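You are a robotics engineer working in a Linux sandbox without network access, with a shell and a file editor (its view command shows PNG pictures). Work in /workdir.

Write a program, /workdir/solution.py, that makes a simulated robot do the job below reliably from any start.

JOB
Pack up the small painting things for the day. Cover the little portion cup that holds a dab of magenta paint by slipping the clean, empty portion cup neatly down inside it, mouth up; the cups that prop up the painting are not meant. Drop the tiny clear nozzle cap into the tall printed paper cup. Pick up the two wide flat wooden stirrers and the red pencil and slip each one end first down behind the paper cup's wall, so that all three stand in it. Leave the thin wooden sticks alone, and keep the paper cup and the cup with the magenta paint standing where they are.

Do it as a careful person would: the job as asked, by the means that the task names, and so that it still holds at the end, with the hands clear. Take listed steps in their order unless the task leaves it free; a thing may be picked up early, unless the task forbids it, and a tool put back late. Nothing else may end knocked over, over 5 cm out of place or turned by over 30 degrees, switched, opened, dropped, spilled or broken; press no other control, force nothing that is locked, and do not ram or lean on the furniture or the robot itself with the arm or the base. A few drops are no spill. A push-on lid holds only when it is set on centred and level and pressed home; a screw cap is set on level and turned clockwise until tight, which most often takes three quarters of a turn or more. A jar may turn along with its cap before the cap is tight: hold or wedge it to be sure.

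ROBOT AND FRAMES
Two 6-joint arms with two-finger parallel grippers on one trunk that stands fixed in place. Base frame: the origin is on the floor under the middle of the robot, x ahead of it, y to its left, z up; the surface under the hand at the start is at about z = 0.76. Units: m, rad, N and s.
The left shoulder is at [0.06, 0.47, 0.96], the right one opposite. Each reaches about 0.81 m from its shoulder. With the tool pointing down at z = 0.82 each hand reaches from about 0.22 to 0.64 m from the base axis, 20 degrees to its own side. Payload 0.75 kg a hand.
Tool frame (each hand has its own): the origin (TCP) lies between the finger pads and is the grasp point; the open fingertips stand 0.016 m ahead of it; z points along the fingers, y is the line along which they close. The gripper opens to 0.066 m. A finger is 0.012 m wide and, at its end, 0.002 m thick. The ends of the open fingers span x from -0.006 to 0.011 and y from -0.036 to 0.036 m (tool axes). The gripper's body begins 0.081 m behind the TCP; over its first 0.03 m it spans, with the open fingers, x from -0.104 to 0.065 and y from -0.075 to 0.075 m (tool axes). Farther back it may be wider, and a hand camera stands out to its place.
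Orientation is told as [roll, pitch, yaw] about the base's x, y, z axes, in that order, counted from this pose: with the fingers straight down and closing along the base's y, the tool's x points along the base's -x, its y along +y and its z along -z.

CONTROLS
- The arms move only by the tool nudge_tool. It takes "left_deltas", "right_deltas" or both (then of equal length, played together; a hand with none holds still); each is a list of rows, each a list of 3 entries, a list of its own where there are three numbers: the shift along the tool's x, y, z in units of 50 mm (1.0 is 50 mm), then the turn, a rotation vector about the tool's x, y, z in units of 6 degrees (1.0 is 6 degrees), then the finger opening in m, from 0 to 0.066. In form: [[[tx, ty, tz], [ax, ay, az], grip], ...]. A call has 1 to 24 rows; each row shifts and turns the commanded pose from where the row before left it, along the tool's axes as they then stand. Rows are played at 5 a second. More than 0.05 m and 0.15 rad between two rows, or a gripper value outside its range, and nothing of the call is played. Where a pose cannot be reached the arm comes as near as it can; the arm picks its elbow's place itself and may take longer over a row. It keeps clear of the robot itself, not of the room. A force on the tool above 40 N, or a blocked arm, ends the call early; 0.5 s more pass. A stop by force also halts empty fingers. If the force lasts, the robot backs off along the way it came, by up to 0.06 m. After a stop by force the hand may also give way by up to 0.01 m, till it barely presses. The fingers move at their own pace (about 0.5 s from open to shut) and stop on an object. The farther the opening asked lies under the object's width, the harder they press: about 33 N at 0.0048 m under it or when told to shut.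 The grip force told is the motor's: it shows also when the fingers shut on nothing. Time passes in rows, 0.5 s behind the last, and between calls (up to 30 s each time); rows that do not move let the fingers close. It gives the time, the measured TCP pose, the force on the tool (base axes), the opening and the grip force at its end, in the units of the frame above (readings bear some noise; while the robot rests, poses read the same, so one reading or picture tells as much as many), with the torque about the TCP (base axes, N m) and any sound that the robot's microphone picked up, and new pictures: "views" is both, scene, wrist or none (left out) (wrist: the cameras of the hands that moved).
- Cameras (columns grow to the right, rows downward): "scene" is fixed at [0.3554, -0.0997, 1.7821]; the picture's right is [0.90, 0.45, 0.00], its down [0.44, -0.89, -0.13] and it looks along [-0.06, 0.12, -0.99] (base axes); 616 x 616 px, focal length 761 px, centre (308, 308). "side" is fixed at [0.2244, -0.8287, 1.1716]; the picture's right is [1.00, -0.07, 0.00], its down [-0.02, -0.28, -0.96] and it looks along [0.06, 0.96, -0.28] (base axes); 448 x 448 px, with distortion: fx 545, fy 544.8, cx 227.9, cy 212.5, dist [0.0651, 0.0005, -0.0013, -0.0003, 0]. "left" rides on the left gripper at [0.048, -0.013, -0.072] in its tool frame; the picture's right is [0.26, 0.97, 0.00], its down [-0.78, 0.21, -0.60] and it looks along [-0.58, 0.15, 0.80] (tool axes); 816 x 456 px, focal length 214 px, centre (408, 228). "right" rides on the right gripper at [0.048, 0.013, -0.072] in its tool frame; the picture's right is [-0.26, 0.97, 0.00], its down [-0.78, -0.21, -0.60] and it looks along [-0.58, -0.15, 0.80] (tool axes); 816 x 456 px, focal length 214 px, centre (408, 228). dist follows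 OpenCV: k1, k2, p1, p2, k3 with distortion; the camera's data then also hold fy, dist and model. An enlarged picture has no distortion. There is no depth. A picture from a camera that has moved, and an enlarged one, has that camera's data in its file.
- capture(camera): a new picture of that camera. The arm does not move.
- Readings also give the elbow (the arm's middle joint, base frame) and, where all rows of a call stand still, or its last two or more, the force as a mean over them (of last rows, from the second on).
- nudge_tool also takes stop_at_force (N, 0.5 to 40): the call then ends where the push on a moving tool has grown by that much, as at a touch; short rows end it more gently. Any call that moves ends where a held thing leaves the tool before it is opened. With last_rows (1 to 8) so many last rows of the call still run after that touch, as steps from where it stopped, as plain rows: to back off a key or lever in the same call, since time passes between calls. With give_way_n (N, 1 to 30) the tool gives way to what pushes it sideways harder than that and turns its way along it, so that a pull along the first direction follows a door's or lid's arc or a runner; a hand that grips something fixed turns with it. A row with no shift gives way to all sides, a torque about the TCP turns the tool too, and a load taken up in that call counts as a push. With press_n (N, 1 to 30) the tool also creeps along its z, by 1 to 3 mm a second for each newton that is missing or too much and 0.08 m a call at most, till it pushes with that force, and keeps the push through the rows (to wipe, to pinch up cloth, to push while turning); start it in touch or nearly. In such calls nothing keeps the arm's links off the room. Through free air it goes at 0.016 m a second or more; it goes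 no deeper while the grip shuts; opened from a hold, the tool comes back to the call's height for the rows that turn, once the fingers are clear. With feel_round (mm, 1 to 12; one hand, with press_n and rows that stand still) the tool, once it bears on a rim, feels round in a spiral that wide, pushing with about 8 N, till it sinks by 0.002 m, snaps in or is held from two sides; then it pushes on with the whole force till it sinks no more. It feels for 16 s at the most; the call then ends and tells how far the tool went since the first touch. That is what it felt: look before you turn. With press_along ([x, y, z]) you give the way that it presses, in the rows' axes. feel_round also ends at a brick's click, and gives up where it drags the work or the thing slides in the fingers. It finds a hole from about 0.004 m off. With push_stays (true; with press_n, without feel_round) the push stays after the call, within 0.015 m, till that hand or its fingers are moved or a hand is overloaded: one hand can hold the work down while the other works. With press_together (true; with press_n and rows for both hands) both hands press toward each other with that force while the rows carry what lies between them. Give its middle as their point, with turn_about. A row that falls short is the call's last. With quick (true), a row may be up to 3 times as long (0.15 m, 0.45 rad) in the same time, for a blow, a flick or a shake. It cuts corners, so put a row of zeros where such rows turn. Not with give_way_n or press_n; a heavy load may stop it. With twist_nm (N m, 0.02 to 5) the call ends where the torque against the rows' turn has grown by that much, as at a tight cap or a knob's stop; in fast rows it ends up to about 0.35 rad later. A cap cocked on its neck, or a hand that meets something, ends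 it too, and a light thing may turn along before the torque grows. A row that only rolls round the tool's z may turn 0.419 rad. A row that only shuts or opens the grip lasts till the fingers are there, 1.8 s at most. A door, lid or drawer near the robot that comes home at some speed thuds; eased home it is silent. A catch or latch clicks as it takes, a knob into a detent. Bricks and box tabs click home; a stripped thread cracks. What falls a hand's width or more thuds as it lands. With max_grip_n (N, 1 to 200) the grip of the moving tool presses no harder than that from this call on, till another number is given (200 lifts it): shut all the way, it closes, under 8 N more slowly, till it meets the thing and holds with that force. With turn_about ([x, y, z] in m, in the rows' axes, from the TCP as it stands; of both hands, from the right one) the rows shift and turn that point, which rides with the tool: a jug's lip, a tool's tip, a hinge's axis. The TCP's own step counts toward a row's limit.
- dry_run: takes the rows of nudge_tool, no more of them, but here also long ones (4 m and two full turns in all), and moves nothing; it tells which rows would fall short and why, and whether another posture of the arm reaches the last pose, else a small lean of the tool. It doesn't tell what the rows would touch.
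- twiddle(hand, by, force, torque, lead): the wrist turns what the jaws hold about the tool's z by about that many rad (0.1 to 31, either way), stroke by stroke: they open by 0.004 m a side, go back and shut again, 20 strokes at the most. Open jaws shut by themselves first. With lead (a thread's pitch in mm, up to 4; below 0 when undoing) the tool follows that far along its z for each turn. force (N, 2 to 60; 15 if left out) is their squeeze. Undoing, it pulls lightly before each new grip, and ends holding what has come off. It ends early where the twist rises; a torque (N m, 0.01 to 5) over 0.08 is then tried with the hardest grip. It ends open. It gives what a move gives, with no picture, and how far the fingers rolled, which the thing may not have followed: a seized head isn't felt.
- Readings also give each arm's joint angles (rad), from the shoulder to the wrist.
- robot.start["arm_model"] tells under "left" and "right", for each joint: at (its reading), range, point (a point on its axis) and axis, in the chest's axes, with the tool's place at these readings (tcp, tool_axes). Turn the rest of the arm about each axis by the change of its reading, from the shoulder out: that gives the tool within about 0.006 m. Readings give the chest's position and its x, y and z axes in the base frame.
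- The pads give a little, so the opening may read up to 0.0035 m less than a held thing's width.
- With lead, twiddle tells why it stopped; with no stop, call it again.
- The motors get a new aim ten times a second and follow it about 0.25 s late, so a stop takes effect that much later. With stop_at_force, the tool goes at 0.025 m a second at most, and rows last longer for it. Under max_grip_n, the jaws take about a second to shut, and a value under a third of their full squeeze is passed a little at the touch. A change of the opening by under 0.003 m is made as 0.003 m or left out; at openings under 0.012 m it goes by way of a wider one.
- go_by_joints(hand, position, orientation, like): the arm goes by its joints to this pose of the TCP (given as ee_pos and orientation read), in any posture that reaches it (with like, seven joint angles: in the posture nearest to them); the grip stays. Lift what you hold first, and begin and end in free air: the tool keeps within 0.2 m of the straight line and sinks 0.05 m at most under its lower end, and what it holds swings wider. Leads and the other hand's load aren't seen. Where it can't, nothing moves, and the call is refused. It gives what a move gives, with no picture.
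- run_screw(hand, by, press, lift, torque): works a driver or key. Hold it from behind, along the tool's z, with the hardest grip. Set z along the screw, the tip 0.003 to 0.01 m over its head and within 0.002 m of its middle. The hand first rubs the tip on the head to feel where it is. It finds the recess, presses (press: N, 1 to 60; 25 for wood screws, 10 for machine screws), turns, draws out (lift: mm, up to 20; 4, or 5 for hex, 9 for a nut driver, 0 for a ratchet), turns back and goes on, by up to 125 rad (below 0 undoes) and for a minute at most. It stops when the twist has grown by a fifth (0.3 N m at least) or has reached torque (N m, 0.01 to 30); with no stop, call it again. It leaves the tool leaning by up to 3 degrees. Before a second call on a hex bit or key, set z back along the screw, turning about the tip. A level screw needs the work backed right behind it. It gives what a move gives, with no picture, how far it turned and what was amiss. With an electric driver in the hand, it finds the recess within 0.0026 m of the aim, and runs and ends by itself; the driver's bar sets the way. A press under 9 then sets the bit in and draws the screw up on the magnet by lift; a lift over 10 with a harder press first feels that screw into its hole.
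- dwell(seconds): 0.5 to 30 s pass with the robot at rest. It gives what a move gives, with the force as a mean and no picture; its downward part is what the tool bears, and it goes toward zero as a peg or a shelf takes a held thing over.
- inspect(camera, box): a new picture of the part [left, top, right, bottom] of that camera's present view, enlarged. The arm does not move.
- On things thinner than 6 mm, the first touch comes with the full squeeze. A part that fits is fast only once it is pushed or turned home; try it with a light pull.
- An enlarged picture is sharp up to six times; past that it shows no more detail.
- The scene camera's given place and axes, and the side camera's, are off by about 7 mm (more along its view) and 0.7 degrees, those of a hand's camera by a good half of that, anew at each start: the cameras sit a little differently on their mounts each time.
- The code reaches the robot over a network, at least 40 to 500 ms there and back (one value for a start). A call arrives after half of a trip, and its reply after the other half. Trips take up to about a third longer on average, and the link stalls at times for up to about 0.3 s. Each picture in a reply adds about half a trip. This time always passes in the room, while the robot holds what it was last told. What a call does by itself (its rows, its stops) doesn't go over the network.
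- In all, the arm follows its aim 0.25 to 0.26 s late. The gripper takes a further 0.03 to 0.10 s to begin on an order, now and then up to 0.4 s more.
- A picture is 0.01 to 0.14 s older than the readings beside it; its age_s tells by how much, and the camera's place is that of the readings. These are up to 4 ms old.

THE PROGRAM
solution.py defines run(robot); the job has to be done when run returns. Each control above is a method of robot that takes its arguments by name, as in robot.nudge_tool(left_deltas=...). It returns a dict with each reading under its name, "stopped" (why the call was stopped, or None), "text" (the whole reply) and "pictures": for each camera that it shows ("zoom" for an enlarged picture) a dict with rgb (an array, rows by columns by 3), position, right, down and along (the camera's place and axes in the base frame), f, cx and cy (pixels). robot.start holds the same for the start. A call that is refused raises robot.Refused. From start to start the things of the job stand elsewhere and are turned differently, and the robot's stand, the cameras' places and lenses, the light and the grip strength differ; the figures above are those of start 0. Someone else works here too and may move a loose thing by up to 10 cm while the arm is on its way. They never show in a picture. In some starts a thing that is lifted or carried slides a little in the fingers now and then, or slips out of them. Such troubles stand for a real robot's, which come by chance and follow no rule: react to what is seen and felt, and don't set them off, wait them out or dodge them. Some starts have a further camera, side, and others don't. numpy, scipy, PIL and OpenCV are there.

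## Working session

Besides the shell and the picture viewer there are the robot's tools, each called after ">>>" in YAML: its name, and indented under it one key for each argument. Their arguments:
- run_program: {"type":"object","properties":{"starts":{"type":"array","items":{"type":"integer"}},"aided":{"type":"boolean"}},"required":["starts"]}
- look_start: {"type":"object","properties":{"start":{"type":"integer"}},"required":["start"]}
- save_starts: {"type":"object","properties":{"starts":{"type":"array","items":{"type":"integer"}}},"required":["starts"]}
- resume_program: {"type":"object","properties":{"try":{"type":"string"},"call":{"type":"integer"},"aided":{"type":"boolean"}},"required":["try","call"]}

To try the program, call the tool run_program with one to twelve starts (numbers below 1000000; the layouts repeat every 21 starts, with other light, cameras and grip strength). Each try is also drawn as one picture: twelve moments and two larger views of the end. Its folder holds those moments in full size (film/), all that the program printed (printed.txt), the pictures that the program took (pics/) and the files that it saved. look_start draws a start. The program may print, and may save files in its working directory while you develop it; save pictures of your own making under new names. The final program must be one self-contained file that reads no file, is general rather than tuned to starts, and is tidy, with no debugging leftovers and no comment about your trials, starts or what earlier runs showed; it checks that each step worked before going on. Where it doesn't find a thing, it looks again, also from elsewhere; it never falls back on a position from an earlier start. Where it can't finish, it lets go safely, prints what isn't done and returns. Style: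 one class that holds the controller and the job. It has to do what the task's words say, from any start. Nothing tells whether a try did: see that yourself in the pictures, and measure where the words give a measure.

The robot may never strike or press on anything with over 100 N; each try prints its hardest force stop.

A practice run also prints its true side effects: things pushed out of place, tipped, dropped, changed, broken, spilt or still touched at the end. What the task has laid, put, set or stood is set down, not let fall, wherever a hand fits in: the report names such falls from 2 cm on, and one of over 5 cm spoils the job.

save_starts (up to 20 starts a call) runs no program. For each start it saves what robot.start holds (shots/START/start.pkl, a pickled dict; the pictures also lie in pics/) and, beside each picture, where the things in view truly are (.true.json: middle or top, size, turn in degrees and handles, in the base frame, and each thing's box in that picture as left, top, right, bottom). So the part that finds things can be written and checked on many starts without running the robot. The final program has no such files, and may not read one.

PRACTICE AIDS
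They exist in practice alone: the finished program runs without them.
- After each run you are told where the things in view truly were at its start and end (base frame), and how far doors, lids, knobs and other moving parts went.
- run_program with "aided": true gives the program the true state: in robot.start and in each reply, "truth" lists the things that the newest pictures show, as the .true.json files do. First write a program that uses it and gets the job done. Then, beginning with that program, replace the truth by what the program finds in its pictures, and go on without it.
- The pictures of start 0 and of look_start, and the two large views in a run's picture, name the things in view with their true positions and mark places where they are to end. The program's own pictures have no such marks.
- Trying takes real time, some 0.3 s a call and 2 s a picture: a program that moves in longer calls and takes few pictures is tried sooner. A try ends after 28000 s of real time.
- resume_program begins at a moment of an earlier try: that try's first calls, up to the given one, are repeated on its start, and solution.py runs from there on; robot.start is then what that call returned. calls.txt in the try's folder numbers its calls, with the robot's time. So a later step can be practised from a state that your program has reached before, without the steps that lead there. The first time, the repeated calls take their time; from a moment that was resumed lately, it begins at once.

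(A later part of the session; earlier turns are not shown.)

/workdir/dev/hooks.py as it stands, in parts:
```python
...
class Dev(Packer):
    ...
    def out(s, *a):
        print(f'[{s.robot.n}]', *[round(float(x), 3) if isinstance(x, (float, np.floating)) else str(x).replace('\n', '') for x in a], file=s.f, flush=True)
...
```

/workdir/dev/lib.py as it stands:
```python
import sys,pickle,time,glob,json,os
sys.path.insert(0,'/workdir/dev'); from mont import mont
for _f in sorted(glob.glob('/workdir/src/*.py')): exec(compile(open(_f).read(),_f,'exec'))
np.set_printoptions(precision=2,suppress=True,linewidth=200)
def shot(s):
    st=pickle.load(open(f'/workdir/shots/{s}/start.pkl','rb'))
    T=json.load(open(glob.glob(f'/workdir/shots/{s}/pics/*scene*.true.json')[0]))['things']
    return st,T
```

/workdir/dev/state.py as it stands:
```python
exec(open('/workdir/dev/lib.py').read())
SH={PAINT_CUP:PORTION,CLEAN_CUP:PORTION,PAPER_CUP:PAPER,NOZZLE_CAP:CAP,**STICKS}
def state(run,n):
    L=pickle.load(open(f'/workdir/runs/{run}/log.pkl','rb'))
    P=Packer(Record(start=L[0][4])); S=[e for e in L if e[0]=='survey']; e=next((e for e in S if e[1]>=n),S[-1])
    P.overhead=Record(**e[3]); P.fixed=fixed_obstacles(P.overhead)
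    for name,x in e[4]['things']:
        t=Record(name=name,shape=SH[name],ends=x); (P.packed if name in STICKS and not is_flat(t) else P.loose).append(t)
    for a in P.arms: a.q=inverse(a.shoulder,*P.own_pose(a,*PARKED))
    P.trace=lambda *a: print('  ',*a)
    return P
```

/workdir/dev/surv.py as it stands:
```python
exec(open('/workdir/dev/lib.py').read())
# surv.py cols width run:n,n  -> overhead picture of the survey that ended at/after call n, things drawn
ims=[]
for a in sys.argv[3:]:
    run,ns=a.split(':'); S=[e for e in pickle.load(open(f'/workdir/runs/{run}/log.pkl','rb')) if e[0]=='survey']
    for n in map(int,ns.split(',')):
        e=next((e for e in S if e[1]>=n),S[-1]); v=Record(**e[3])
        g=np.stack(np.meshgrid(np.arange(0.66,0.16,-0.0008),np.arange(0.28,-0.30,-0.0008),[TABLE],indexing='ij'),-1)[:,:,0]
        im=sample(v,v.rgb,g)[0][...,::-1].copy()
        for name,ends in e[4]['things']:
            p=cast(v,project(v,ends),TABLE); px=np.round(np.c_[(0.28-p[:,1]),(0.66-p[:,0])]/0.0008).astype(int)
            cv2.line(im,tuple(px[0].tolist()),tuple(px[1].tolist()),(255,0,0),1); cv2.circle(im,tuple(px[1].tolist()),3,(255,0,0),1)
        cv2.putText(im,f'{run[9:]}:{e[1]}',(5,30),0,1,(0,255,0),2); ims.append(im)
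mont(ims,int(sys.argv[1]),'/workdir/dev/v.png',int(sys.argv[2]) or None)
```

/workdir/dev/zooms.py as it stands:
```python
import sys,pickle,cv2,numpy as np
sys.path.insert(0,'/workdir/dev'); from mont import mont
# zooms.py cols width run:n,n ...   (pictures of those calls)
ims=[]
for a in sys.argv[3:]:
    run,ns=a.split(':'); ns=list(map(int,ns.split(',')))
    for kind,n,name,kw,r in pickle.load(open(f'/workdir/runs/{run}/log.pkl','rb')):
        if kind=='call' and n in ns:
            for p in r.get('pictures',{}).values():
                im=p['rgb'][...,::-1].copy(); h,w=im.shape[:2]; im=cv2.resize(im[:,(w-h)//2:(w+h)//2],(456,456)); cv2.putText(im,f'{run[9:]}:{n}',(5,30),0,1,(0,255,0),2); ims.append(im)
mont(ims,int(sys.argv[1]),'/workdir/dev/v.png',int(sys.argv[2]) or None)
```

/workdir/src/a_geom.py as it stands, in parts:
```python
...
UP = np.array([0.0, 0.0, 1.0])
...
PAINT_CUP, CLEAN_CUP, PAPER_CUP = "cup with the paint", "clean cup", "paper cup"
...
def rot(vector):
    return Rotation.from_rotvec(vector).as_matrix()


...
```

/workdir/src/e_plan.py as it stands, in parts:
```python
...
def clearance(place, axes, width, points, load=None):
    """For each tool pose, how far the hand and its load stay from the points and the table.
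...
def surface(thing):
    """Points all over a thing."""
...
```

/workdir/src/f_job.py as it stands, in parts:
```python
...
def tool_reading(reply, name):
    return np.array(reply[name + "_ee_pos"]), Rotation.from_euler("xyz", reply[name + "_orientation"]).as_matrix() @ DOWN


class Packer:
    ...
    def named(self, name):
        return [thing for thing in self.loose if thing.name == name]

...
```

>>> run_program:
  starts: [0,7,11]

```text
start 0: the program ran to its end; ended at 1066 s after 502 calls; force stops 0; side effects: paper cup was pushed out of place; picture: runs/024_start0/film.png
truly, at the start (base frame, m): clean portion cup middle [0.395, 0.032, 0.777], turned 85.0 degrees; clean portion cup middle [0.289, 0.059, 0.777], turned -141.0 degrees; nozzle cap middle [0.334, -0.04, 0.775], turned 0.0 degrees; paper cup middle [0.425, -0.057, 0.816], turned 87.0 degrees; wide stirrer middle [0.405, 0.16, 0.761], turned -177.0 degrees; wide stirrer middle [0.332, 0.117, 0.761], turned -3.0 degrees; pencil middle [0.391, -0.196, 0.764], turned -132.0 degrees; small riser cup middle [0.629, 0.103, 0.78], turned -90.0 degrees; small riser cup middle [0.626, -0.045, 0.78], turned -90.0 degrees
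truly, at the end (base frame, m): clean portion cup middle [0.288, 0.063, 0.799], turned -140.0 degrees; clean portion cup middle [0.288, 0.063, 0.777], turned -143.0 degrees; nozzle cap middle [0.401, -0.093, 0.772], turned 86.0 degrees; paper cup middle [0.414, -0.094, 0.816], turned 26.0 degrees; wide stirrer middle [0.414, -0.107, 0.83], turned -107.0 degrees; wide stirrer middle [0.409, -0.108, 0.83], turned 52.0 degrees; pencil middle [0.378, -0.093, 0.864], turned 176.0 degrees; lid middle [0.55, -0.45, 0.842], turned -90.0 degrees; black paint tub middle [0.55, -0.45, 0.803], turned -90.0 degrees
Setback: fumbled.
Setback: no free way for the right arm.
Setback: fumbled.
Setback: fumbled.
Setback: fumbled.
Setback: no free way for the right arm.

start 7: the program ran to its end; ended at 1116 s after 480 calls; force stops 0; side effects: portion cup tipped; picture: runs/024_start7/film.png
truly, at the start (base frame, m): clean portion cup middle [0.449, 0.108, 0.777], turned -45.0 degrees; clean portion cup middle [0.35, 0.09, 0.777], turned -90.0 degrees; nozzle cap middle [0.332, -0.063, 0.775], turned 32.0 degrees; paper cup middle [0.476, 0.007, 0.816], turned 3.0 degrees; wide stirrer middle [0.45, 0.22, 0.761], turned 0.0 degrees; wide stirrer middle [0.39, 0.17, 0.761], turned 0.0 degrees; pencil middle [0.469, -0.138, 0.764], turned 70.0 degrees
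truly, at the end (base frame, m): clean portion cup middle [0.546, 0.128, 0.777], turned 17.0 degrees; clean portion cup middle [0.35, 0.09, 0.777], turned -90.0 degrees; nozzle cap middle [0.47, 0.004, 0.772], turned -44.0 degrees; paper cup middle [0.477, 0.005, 0.816], turned 3.0 degrees; wide stirrer middle [0.507, 0.004, 0.838], turned 179.0 degrees; wide stirrer middle [0.573, 0.121, 0.779], turned 57.0 degrees; pencil middle [0.445, 0.015, 0.85], turned -20.0 degrees; lid middle [0.6, -0.4, 0.842], turned -90.0 degrees; black paint tub middle [0.6, -0.4, 0.803], turned -90.0 degrees
Setback: fumbled.
Setback: the clean cup is not where it was.
Setback: no clean cup is to be seen.
Setback: no clean cup is to be seen.
Setback: no clean cup is to be seen.
Setback: no clean cup is to be seen.
Setback: fumbled.
Setback: fumbled.
Setback: fumbled.
Setback: no hand can get at the wide stirrer.
Setback: no hand can get at the wide stirrer.
Setback: no hand can get at the wide stirrer.
Setback: no hand can get at the wide stirrer.
Setback: no hand can get at the wide stirrer.
Setback: no hand can get at the wide stirrer.
Not done: the clean cup is not packed.
Not done: the wide stirrer is not packed.

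start 11: the program ran to its end; ended at 655 s after 385 calls; force stops 0; side effects: none; picture: runs/024_start11/film.png
truly, at the start (base frame, m): clean portion cup middle [0.438, 0.036, 0.777], turned 88.0 degrees; clean portion cup middle [0.345, 0.044, 0.777], turned 107.0 degrees; nozzle cap middle [0.392, -0.133, 0.775], turned 16.0 degrees; paper cup middle [0.46, -0.047, 0.816], turned 1.0 degrees; wide stirrer middle [0.45, 0.17, 0.761], turned 0.0 degrees; wide stirrer middle [0.401, 0.113, 0.761], turned 168.0 degrees; pencil middle [0.45, -0.19, 0.764], turned -90.0 degrees
truly, at the end (base frame, m): clean portion cup middle [0.345, 0.046, 0.799], turned 168.0 degrees; clean portion cup middle [0.345, 0.046, 0.777], turned 107.0 degrees; nozzle cap middle [0.477, -0.041, 0.78], turned 31.0 degrees; paper cup middle [0.461, -0.047, 0.816], turned -3.0 degrees; wide stirrer middle [0.487, -0.067, 0.839], turned 148.0 degrees; wide stirrer middle [0.481, -0.034, 0.837], turned -150.0 degrees; pencil middle [0.458, -0.079, 0.85], turned -88.0 degrees; lid middle [0.6, -0.45, 0.842], turned -90.0 degrees; black paint tub middle [0.6, -0.45, 0.803], turned -90.0 degrees
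Setback: fumbled.
Setback: fumbled.
Setback: fumbled.
Setback: fumbled.
```

```bash
cd /workdir; cat > dev/ev.sh <<'E'
#!/bin/bash
# ev.sh run lo hi : the events of a run
grep -v -e settle -e learn -e " cam " -e "specks nozzle" -e "\] touch0" -e "\] touch " -e "\] aim" -e inside /workdir/runs/$1/out.txt | awk -v lo=$2 -v hi=$3 '{n=substr($1,2)+0; if (n>=lo && n<=hi) print}' | sed -e 's/\[\[.*//' -e 's/  */ /g' | cut -c1-170
E
chmod +x dev/ev.sh; dev/ev.sh 024_start0 40 502
```

```text
[40] survey 36 er cup[429 -55] paint[293 60] an cup[399 34] tirrer[335 118] tirrer[408 162] pencil[ 393 -198] le cap[338 -38] | packed 4.1
[40] plan -0.018 left [-0.03 -0.17 -0.98] [-0.03 -0.17 -0.98]
[44] find_again clean cup 0.991 
[46] find_again clean cup 0.987 
[50] taken left [402.02 32.94 798.62] w 39.2 F [-8.8 10.4 2.1] 3.7
[52] FUMBLE drop clean cup
[54] MISHAP fumbled
[61] specks clean cup [0.47]
[62] survey 37 er cup[430 -57] paint[293 60] tirrer[336 118] tirrer[409 162] pencil[ 393 -198] an cup[386 -15] le cap[339 -38] | packed 7.8
[62] plan -0.766 right [ 0.51 -0.25 -0.82] [-0.63 -0.06 -0.77]
[66] find_again clean cup 0.575 
[68] find_again clean cup 0.493 
[70] taken right [382.79 -13.1 794.43] w 32.4 F [-10.3 -22.5 3.5] 4.4
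[72] MISHAP no free way for the right arm
[83] specks clean cup [0.54]
[84] survey 35 er cup[433 -60] paint[293 60] tirrer[336 118] tirrer[409 162] pencil[ 393 -198] an cup[386 -17] le cap[338 -38] | packed 8.4
[84] plan -0.755 left [ 0.43 -0.25 -0.87] [-0.35 -0.6 -0.72]
[88] find_again clean cup 0.685 
[90] find_again clean cup 0.681 
[92] taken left [383.11 -14.09 794.95] w 32.0 F [-4.8 8.8 3.3] 6.5
[96] turned left [418.77 263.92 835.13] w 32.0 F [ 2.8 -2.5 3.5] 6.0
[99] stood left [417.98 265.34 795.23] w 56.0 F [-4.1 0.1 0.9] 0.0
[105] specks clean cup [0.5]
[106] survey 33 er cup[418 -76] paint[293 60] tirrer[336 118] tirrer[409 162] pencil[ 393 -198] an cup[411 248] le cap[339 -38] | packed 8.0
[106] plan -0.69 left [ 0.32 0.57 -0.76] [-0.32 -0.56 -0.77]
[110] find_again clean cup 0.491 
[112] find_again clean cup 0.529 
[114] taken left [401.72 234.77 782.72] w 39.2 F [-8. 9.7 5.6] 3.8
[117] turned left [410.96 253.36 835.99] w 39.2 F [ 3.6 -1.4 5.2] 4.6
[120] stood left [408.86 253.5 796.4 ] w 63.2 F [ 5.1 -1.9 -1.7] 0.1
[127] survey 38 er cup[418 -76] paint[293 60] an cup[408 250] tirrer[336 119] tirrer[409 162] pencil[ 393 -198] le cap[339 -38] | packed 4.3
[127] plan -0.149 left [ 0. 0. -1.] [ 0. 0. -1.]
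[131] find_again clean cup 0.994 
[133] find_again clean cup 0.99 
[140] taken left [410.83 252.5 799.23] w 38.8 F [-9.3 7.3 1.5] 4.3
[144] find_again cup with the paint 0.891 
[168] lower left [294.64 60.8 821.33] w 38.0 F [ 1.4 -2.8 7.2] 1.7
[172] find_again clean cup 0.574 
[178] survey 35 er cup[419 -76] tirrer[410 162] tirrer[336 119] pencil[ 393 -198] le cap[339 -38] | packed cup int 3.9
[178] plan -0.207 right [ 0.38 -0.19 -0.91] [ 0.32 -0.12 -0.94]
[182] find_again nozzle cap 0.466 
[184] find_again nozzle cap 0.486 
[187] taken right [340.65 -41.08 778.94] w 14.4 F [-1.1 -1.4 3.9] 6.4
[192] find_again paper cup 0.559 
[194] in right [429.22 -78.23 862.1 ] w 14.4 F [2.3 5.3 6.2] 6.7
[203] survey 35 er cup[418 -76] tirrer[336 118] tirrer[409 162] pencil[ 393 -198] | packed cup int cap 2.4
[203] FUMBLE drag
[203] plan drag -0.0 16 0.93 [0.11 0. 0. ] left [ 0. 0. -1.]
[208] find_again wide stirrer 0.592 
[210] find_again wide stirrer 0.523 
[216] touched left [269.57 121.33 776.64] w 0.0 F [-3.3 6.3 7. ] 7.5
[219] dragged left [378.47 117.29 777.54] w 0.0 F [-13.2 10.7 8.4] 7.2
[228] survey 34 er cup[418 -77] tirrer[443 115] tirrer[410 162] pencil[ 393 -198] | packed cup int cap 2.9
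[228] plan -0.4 left 1 -1 0.0
[232] find_again wide stirrer 0.981 
[234] find_again wide stirrer 0.981 
[240] taken left [388.04 115.57 776.1 ] w 17.2 F [-10.7 12.3 2.5] 16.2
[243] lifted left [386.88 116.87 860.8 ] w 17.2 F [-1.3 -0.6 -8.2] 15.8
[244] way -0.348 [-100. 11.] [ -2.6 -14.77 11. ] [-0.17 -0.97 -0.19]
[245] FUMBLE drop wide stirrer
[247] MISHAP fumbled
[256] survey 33 er cup[418 -77] tirrer[410 162] pencil[ 393 -198] | packed cup int cap rer 3.3
[256] plan -1.205 left 0 -1 0.209
[260] find_again wide stirrer 0.979 
[262] find_again wide stirrer 0.979 
[270] taken left [351.18 158.9 776.98] w 17.2 F [-1.4 0. 9.4] 15.8
[273] lifted left [348.68 159.33 862.33] w 17.2 F [-0.1 0.8 -9.8] 16.7
[274] way -1.035 [20. 11.] [ 9.4 3.42 11. ] [ 0.84 -0.43 -0.34]
[275] FUMBLE drop wide stirrer
[277] MISHAP fumbled
[286] survey 31 er cup[418 -78] tirrer[491 -16] pencil[ 393 -198] | packed cup int cap rer 3.5
[286] plan -inf
[286] plan drag -0.42 24 0.93 [-0.05 0.1 0. ] left [ 0.34 -0.06 -0.94]
[291] find_again wide stirrer 0.768 
[293] find_again wide stirrer 0.64 
[299] touched left [501.5 46.94 777.25] w 0.4 F [ 10.8 -13.7 5.8] 0.0
[303] dragged left [448.9 139.61 776.07] w 0.4 F [ 11.6 -12.7 -4.6] 0.1
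[312] survey 29 er cup[417 -77] tirrer[480 7] pencil[ 393 -198] | packed cup int cap rer 3.4
[312] plan -2.121 left 1 1 0.419
[316] find_again wide stirrer 0.973 
[318] find_again wide stirrer 0.789 
[327] taken left [493.07 72.75 775.81] w 17.2 F [-7.2 5.9 7.2] 16.2
[330] lifted left [493.63 74.45 860.63] w 17.2 F [ 0.7 -1.8 -8.3] 16.0
[331] way -1.333 [120. 11.] [-7.5 12.99 11. ] [ 0.03 -0.97 -0.25]
[331] FUMBLE drop wide stirrer
[333] MISHAP fumbled
[342] survey 30 er cup[420 -76] tirrer[466 64] pencil[ 393 -198] | packed cup int cap rer 3.6
[342] plan -inf
[342] plan drag -0.44 32 0.93 [-0.05 0.1 0. ] left [ 0.06 -0.16 -0.98]
[347] find_again wide stirrer 0.973 
[350] find_again wide stirrer 0.944 
[355] touched left [506.66 113.98 777.89] w 0.0 F [-3.2 1.8 5.4] 26.2
[359] dragged left [455.61 206.31 778. ] w 0.0 F [13. -9.7 -2.5] 25.8
[368] survey 29 er cup[420 -76] tirrer[422 147] pencil[ 393 -198] | packed cup int cap rer 3.4
[368] plan -1.396 left 0 1 0.209
[372] find_again wide stirrer 0.781 
[374] find_again wide stirrer 0.643 
[386] taken left [387. 96.39 775.63] w 17.2 F [ 6.4 -8.5 6.6] 15.8
[389] lifted left [385.16 96.35 861.09] w 17.2 F [-0.1 1.7 -8.5] 15.7
[390] way -1.14 [-20. 11.] [14.1 -5.13 11. ] [ 0.12 -0.95 -0.3 ]
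[392] over left [ 457.12 -75.68 1024.98] w 17.2 F [-13.4 14.4 0.3] 16.0
[395] held 0.782 0.653 
[399] in left [455.72 -76.41 909.48] w 17.2 F [ 3.3 -1.1 4.5] 16.6
[410] survey 30 er cup[419 -91] pencil[ 393 -198] | packed cup int cap rer rer 4.1
[410] FUMBLE drag
[410] plan drag -0.0 2 0.07 [-0.05 0.1 0. ] right [ 0. 0. -1.]
[415] find_again pencil 1.076 
[417] find_again pencil 1.031 
[422] touched right [ 343.59 -251.9 783.27] w 0.0 F [-1.2 -0.7 4.7] 25.9
[425] dragged right [ 288.14 -158.37 778.13] w 0.0 F [ -8.1 -12.5 3. ] 26.3
[434] survey 29 er cup[419 -91] pencil[ 388 -191] | packed cup int cap rer rer 4.1
[434] plan -0.774 right 0 -1 0.209
[437] find_again pencil 1.067 
[439] find_again pencil 1.081 
[446] taken right [ 343.89 -238.52 778. ] w 6.4 F [-2.8 -0.7 4.4] 25.8
[449] lifted right [ 342.59 -241.85 864.53] w 6.4 F [ -0.7 -2.8 -10.7] 25.9
[450] way -0.311 [-160. 7.] [-14.1 -5.13 11. ] [ 0.98 -0.16 -0.1 ]
[450] MISHAP no free way for the right arm
[462] survey 31 er cup[417 -92] pencil[ 389 -192] | packed cup int cap rer rer 3.9
[462] plan -1.51 right 0 -1 0.209
[465] find_again pencil 1.073 
[467] find_again pencil 1.079 
[478] taken right [ 342.08 -237.41 778.11] w 6.4 F [-5.3 -2.7 11.8] 17.1
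[481] lifted right [ 342.07 -241.99 863.37] w 6.4 F [ -1.3 -1.5 -11.4] 17.3
[482] way -0.612 [-180. 11.] [-15. 0. 11.] [ 0.04 0.98 -0.2 ]
[485] over right [ 373.94 -107.12 1040.36] w 6.4 F [-10.7 -5.4 2.2] 17.6
[488] held 0.786 0.746 
[491] in right [ 372.86 -105.03 933.82] w 6.4 F [-2.9 0.1 13.1] 17.2
[502] survey 29 er cup[417 -92] | packed cup int cap rer rer cil 3.3
```

```bash
cd /workdir; python3 dev/zooms.py 5 400 024_start0:366,393,394,395,400,408,409,410,500,501 && echo ok; cat > dev/t36.py <<'E'
exec(open('/workdir/dev/state.py').read())
run,lo,hi,name=sys.argv[1],int(sys.argv[2]),int(sys.argv[3]),sys.argv[4]
L=pickle.load(open(f'/workdir/runs/{run}/log.pkl','rb')); S=[e for e in L if e[0]=='survey' and e[1]<=lo][-1]
P=state(run,S[1]); paper=P.named(PAPER_CUP)[0]; pts=surface(paper); others=[surface(t) for t in P.packed]; sh=P.arms[name=='right'].shoulder
prev=None
for e in L:
    if e[0]=='call' and e[2] in('nudge_tool','go_by_joints'):
        p,R=tool_reading(e[4],name)
        if lo<=e[1]<=hi and name+'_deltas' in e[3]:
            a,A=prev; ps,Rs=[],[]
            for t,r,g in e[3][name+'_deltas']:
                a=a+A@np.array(t)*0.05; A=A@rot(np.array(r)*np.radians(6)); ps.append(a); Rs.append(A)
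            f=lambda pts: np.round(clearance(np.array(ps)+UP*0,np.array(Rs),e[4][name+'_width'],pts)*1000).astype(int)
            print(e[1],np.round(p*1000),R[:,2],e[4][name+'_ft_force'],'paper',f(pts).min(),f(pts).argmin(),len(ps),'sticks',[f(o).min() for o in others])
        prev=p,R
E
python3 dev/t36.py 024_start0 85 100 left; python3 dev/t36.py 024_start0 389 406 left
```

```text
ok
85 [427. 248. 987.] [ 0.24 -0.09 -0.97] [-11.5, 8.9, -4.3] paper 250 18 19 sticks []
86 [377. -16. 887.] [ 0.43 -0.26 -0.86] [-6.8, 13.9, 1.4] paper 15 15 18 sticks []
89 [379. -16. 831.] [ 0.43 -0.26 -0.86] [1.2, -4.2, 5.0] paper 18 2 9 sticks []
91 [379. -16. 795.] [ 0.43 -0.25 -0.87] [0.6, -1.8, 4.9] paper 9 8 10 sticks []
92 [379. -15. 793.] [ 0.42 -0.25 -0.87] [-4.8, 8.8, 3.3] paper 8 0 3 sticks []
94 [378. -15. 839.] [ 0.42 -0.25 -0.87] [-0.6, 2.4, -9.0] paper 7 4 7 sticks []
95 [ 426.  159. 1091.] [ 0.38 -0.45 -0.81] [13.2, -10.0, 4.7] paper 5 3 20 sticks []
96 [416. 262. 833.] [-0.35 -0.6  -0.72] [2.8, -2.5, 3.5] paper 42 18 20 sticks []
98 [415. 264. 794.] [-0.35 -0.6  -0.73] [2.8, 0.7, 5.1] paper 13 10 12 sticks []
99 [415. 264. 794.] [-0.35 -0.6  -0.72] [-4.1, 0.1, 0.9] paper 13 0 1 sticks []
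389 [382.  96. 860.] [ 0.11  0.18 -0.98] [-0.1, 1.7, -8.5] paper 41 0 9 sticks [np.int64(72)]
391 [ 370.  -32. 1002.] [-0.06 -0.67 -0.74] [4.8, -6.4, -4.4] paper 71 7 14 sticks [np.int64(106)]
392 [ 455.  -76. 1022.] [ 0.13 -0.94 -0.31] [-13.4, 14.4, 0.3] paper 91 11 13 sticks [np.int64(93)]
396 [ 455.  -77. 1022.] [ 0.13 -0.94 -0.31] [-9.0, 7.4, 1.8] paper 113 0 3 sticks [np.int64(116)]
397 [456. -75. 930.] [ 0.13 -0.94 -0.31] [3.2, -2.5, 5.3] paper 35 12 14 sticks [np.int64(41)]
398 [453. -76. 926.] [ 0.12 -0.94 -0.31] [-7.0, 4.4, 4.5] paper 34 0 2 sticks [np.int64(42)]
399 [453. -76. 906.] [ 0.12 -0.94 -0.31] [3.3, -1.1, 4.5] paper 15 6 8 sticks [np.int64(29)]
401 [452. -77. 906.] [ 0.12 -0.94 -0.31] [-2.0, 2.0, 1.5] paper 20 0 1 sticks [np.int64(26)]
402 [448. -38. 914.] [ 0.12 -0.94 -0.31] [13.6, -13.6, -7.6] paper 39 0 7 sticks [np.int64(44)]
403 [449. -38. 963.] [ 0.13 -0.94 -0.32] [0.1, 1.3, -8.3] paper 30 0 8 sticks [np.int64(55)]
404 [ 401.  224. 1071.] [ 0.09 -0.81 -0.58] [13.9, -5.0, 1.0] paper 81 0 17 sticks [np.int64(83)]
405 [ 246.  418. 1047.] [ 0.08 -0.38 -0.92] [10.4, -0.1, 4.9] paper 276 0 16 sticks [np.int64(276)]
```

View /workdir/dev/v.png

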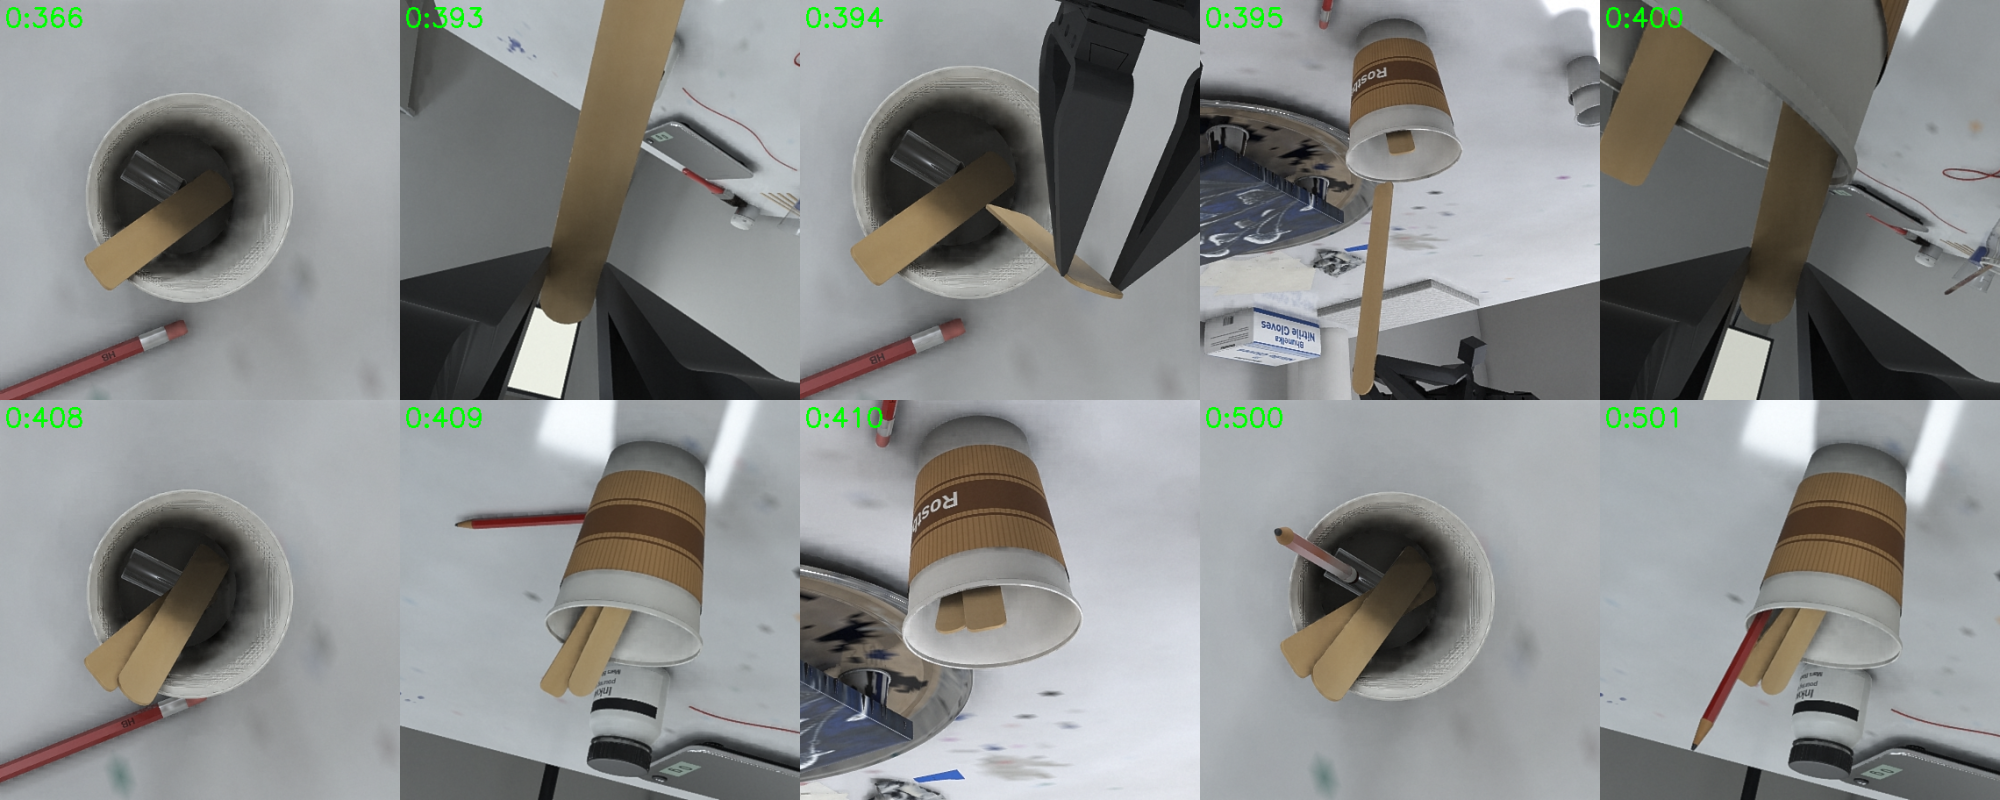

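```bash
cd /workdir; dev/ev.sh 024_start7 50 420 | grep -v -e "find_again" -e "survey" -e "lifted" | awk '{k=$2 $3 $4 $5; if (k!=p) print; p=k}' | grep -v -e "specks clean cup \[0.[012]" | head -40;  dev/ev.sh 024_start7 180 300 | grep -A4 "plan drag" | grep -e survey -e dragged -e touched; echo; dev/ev.sh 024_start11 50 420 | grep -e "plan drag" -e touched -e dragged -e survey -e " way" | cut -c1-120; python3 dev/surv.py 3 600 024_start7:60,75,400
```

```text
[50] FUMBLE drop clean cup
[52] MISHAP fumbled
[59] specks clean cup [0.43]
[60] plan -0.418 left [ 0.01 -0.57 -0.82] [ 0.33 0.54 -0.78]
[66] MISHAP the clean cup is not where it was
[72] specks clean cup []
[97] MISHAP no clean cup is to be seen
[98] specks clean cup []
[123] MISHAP no clean cup is to be seen
[124] specks clean cup []
[149] MISHAP no clean cup is to be seen
[150] specks clean cup []
[175] MISHAP no clean cup is to be seen
[176] specks clean cup []
[177] plan -0.198 right [ 0. 0. -1.] [ 0.38 0.32 -0.87]
[187] taken right [331.95 -62.74 780.41] w 14.5 F [-5.8 -9. 3.4] 6.0
[193] in right [483.53 7.35 874.32] w 14.5 F [3.3 3.6 6. ] 6.5
[203] specks clean cup []
[203] FUMBLE drag
[203] plan drag -0.0 2 0.07 [0.1 0.05 0. ] left [ 0. 0. -1.]
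[215] touched left [383.61 217.42 777.75] w 0.0 F [-2.1 4.3 7.1] 23.1
[218] dragged left [480.43 269.31 778.38] w 0.0 F [-14.5 5.2 9.3] 23.5
[227] specks clean cup []
[227] plan -1.044 left 1 1 0.209
[243] taken left [452.9 169.44 776.56] w 17.1 F [-1. 2.6 6.9] 17.4
[247] way -1.001 [60. 11.] [ 7.5 12.99 11. ] [ 0.92 0.21 -0.34]
[248] FUMBLE drop wide stirrer
[250] MISHAP fumbled
[260] specks clean cup [0.63]
[260] plan -1.265 left 0 1 0.209
[277] taken left [478.88 264.55 777.4 ] w 17.1 F [ 2.6 -0.7 6.4] 17.5
[281] way -1.143 [160. 7.] [-14.1 5.13 11. ] [-0.06 -0.98 -0.18]
[282] FUMBLE drop wide stirrer
[284] MISHAP fumbled
[294] specks clean cup [0.63]
[294] plan -inf
[294] plan drag -0.334 14 0.7 [0. 0.11 0. ] left [ 0.03 -0.08 -1. ]
[306] touched left [392.61 103.38 777.94] w 0.0 F [-1.1 2.9 4.7] 6.0
[310] dragged left [395.2 210.35 778.36] w 0.0 F [ 10.4 -10.8 -1.7] 5.6
[320] specks clean cup [0.61]
[215] touched left [383.61 217.42 777.75] w 0.0 F [-2.1 4.3 7.1] 23.1
[218] dragged left [480.43 269.31 778.38] w 0.0 F [-14.5 5.2 9.3] 23.5

[62] survey 32 er cup[457 -51] an cup[361 3] paint[343 44] tirrer[450 166] tirrer[400 110] pencil[ 444 -200] le cap[ 386
[103] survey 28 er cup[457 -51] tirrer[450 166] tirrer[400 110] pencil[ 444 -200] le cap[ 386 -136] | packed cup int 4.2
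[127] survey 32 er cup[457 -51] tirrer[450 166] tirrer[400 110] pencil[ 444 -200] | packed cup int cap 2.6
[127] plan drag -0.0 2 0.07 [0.1 0.05 0. ] left [ 0. 0. -1.]
[139] touched left [383.06 166.15 777.91] w 0.0 F [ 3.3 -3.5 8.2] 5.5
[142] dragged left [479.4 217.53 776.82] w 0.0 F [-17.6 8.5 7.1] 5.2
[151] survey 30 er cup[457 -51] tirrer[400 110] tirrer[544 214] pencil[ 444 -200] | packed cup int cap 3.3
[172] way -0.464 [80. 15.] [ 0. 0. 11.] [ 0.96 0.02 -0.27]
[183] survey 27 er cup[456 -50] tirrer[399 110] tirrer[541 172] pencil[ 444 -199] | packed cup int cap 3.4
[199] way -0.697 [-160. 7.] [-4.7 -1.71 11. ] [-0.17 -0.98 -0.06]
[210] survey 29 er cup[456 -50] tirrer[541 172] tirrer[382 -24] pencil[ 443 -199] | packed cup int cap 2.7
[226] way -0.418 [-80. 11.] [ 0.87 -4.92 11. ] [ 0.97 -0.04 -0.26]
[238] survey 28 er cup[456 -50] tirrer[541 172] tirrer[ 349 -115] pencil[ 443 -199] | packed cup int cap 3.3
[258] way -0.754 [60. 15.] [ 0. 0. 11.] [ 0.99 -0.02 -0.13]
[278] survey 25 er cup[456 -50] tirrer[541 172] pencil[ 443 -199] | packed cup int cap rer 2.9
[294] way -0.822 [-80. 15.] [ 0.87 -4.92 11. ] [ 0.94 -0.33 -0.13]
[301] way -1.559 [-40. 15.] [11.49 -9.64 11. ] [ 0.9 -0.42 -0.11]
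[319] survey 23 er cup[458 -50] pencil[ 443 -199] | packed cup int cap rer rer 3.2
[319] plan drag -0.0 2 0.07 [0.11 0. 0. ] right [ 0. 0. -1.]
[336] touched right [ 441.72 -277.03 776.49] w 0.0 F [0.2 0.2 8.5] 4.1
[340] dragged right [ 550.94 -274.23 776.71] w 0.0 F [-23.3 -7.7 7.8] 3.8
[350] survey 23 er cup[457 -51] pencil[ 446 -198] | packed cup int cap rer rer 3.5
[366] way -0.969 [-100. 7.] [ -2.6 -14.77 11. ] [ 0.91 -0.42 -0.03]
[385] survey 21 er cup[457 -51] | packed cup int cap rer rer cil 3.0
```

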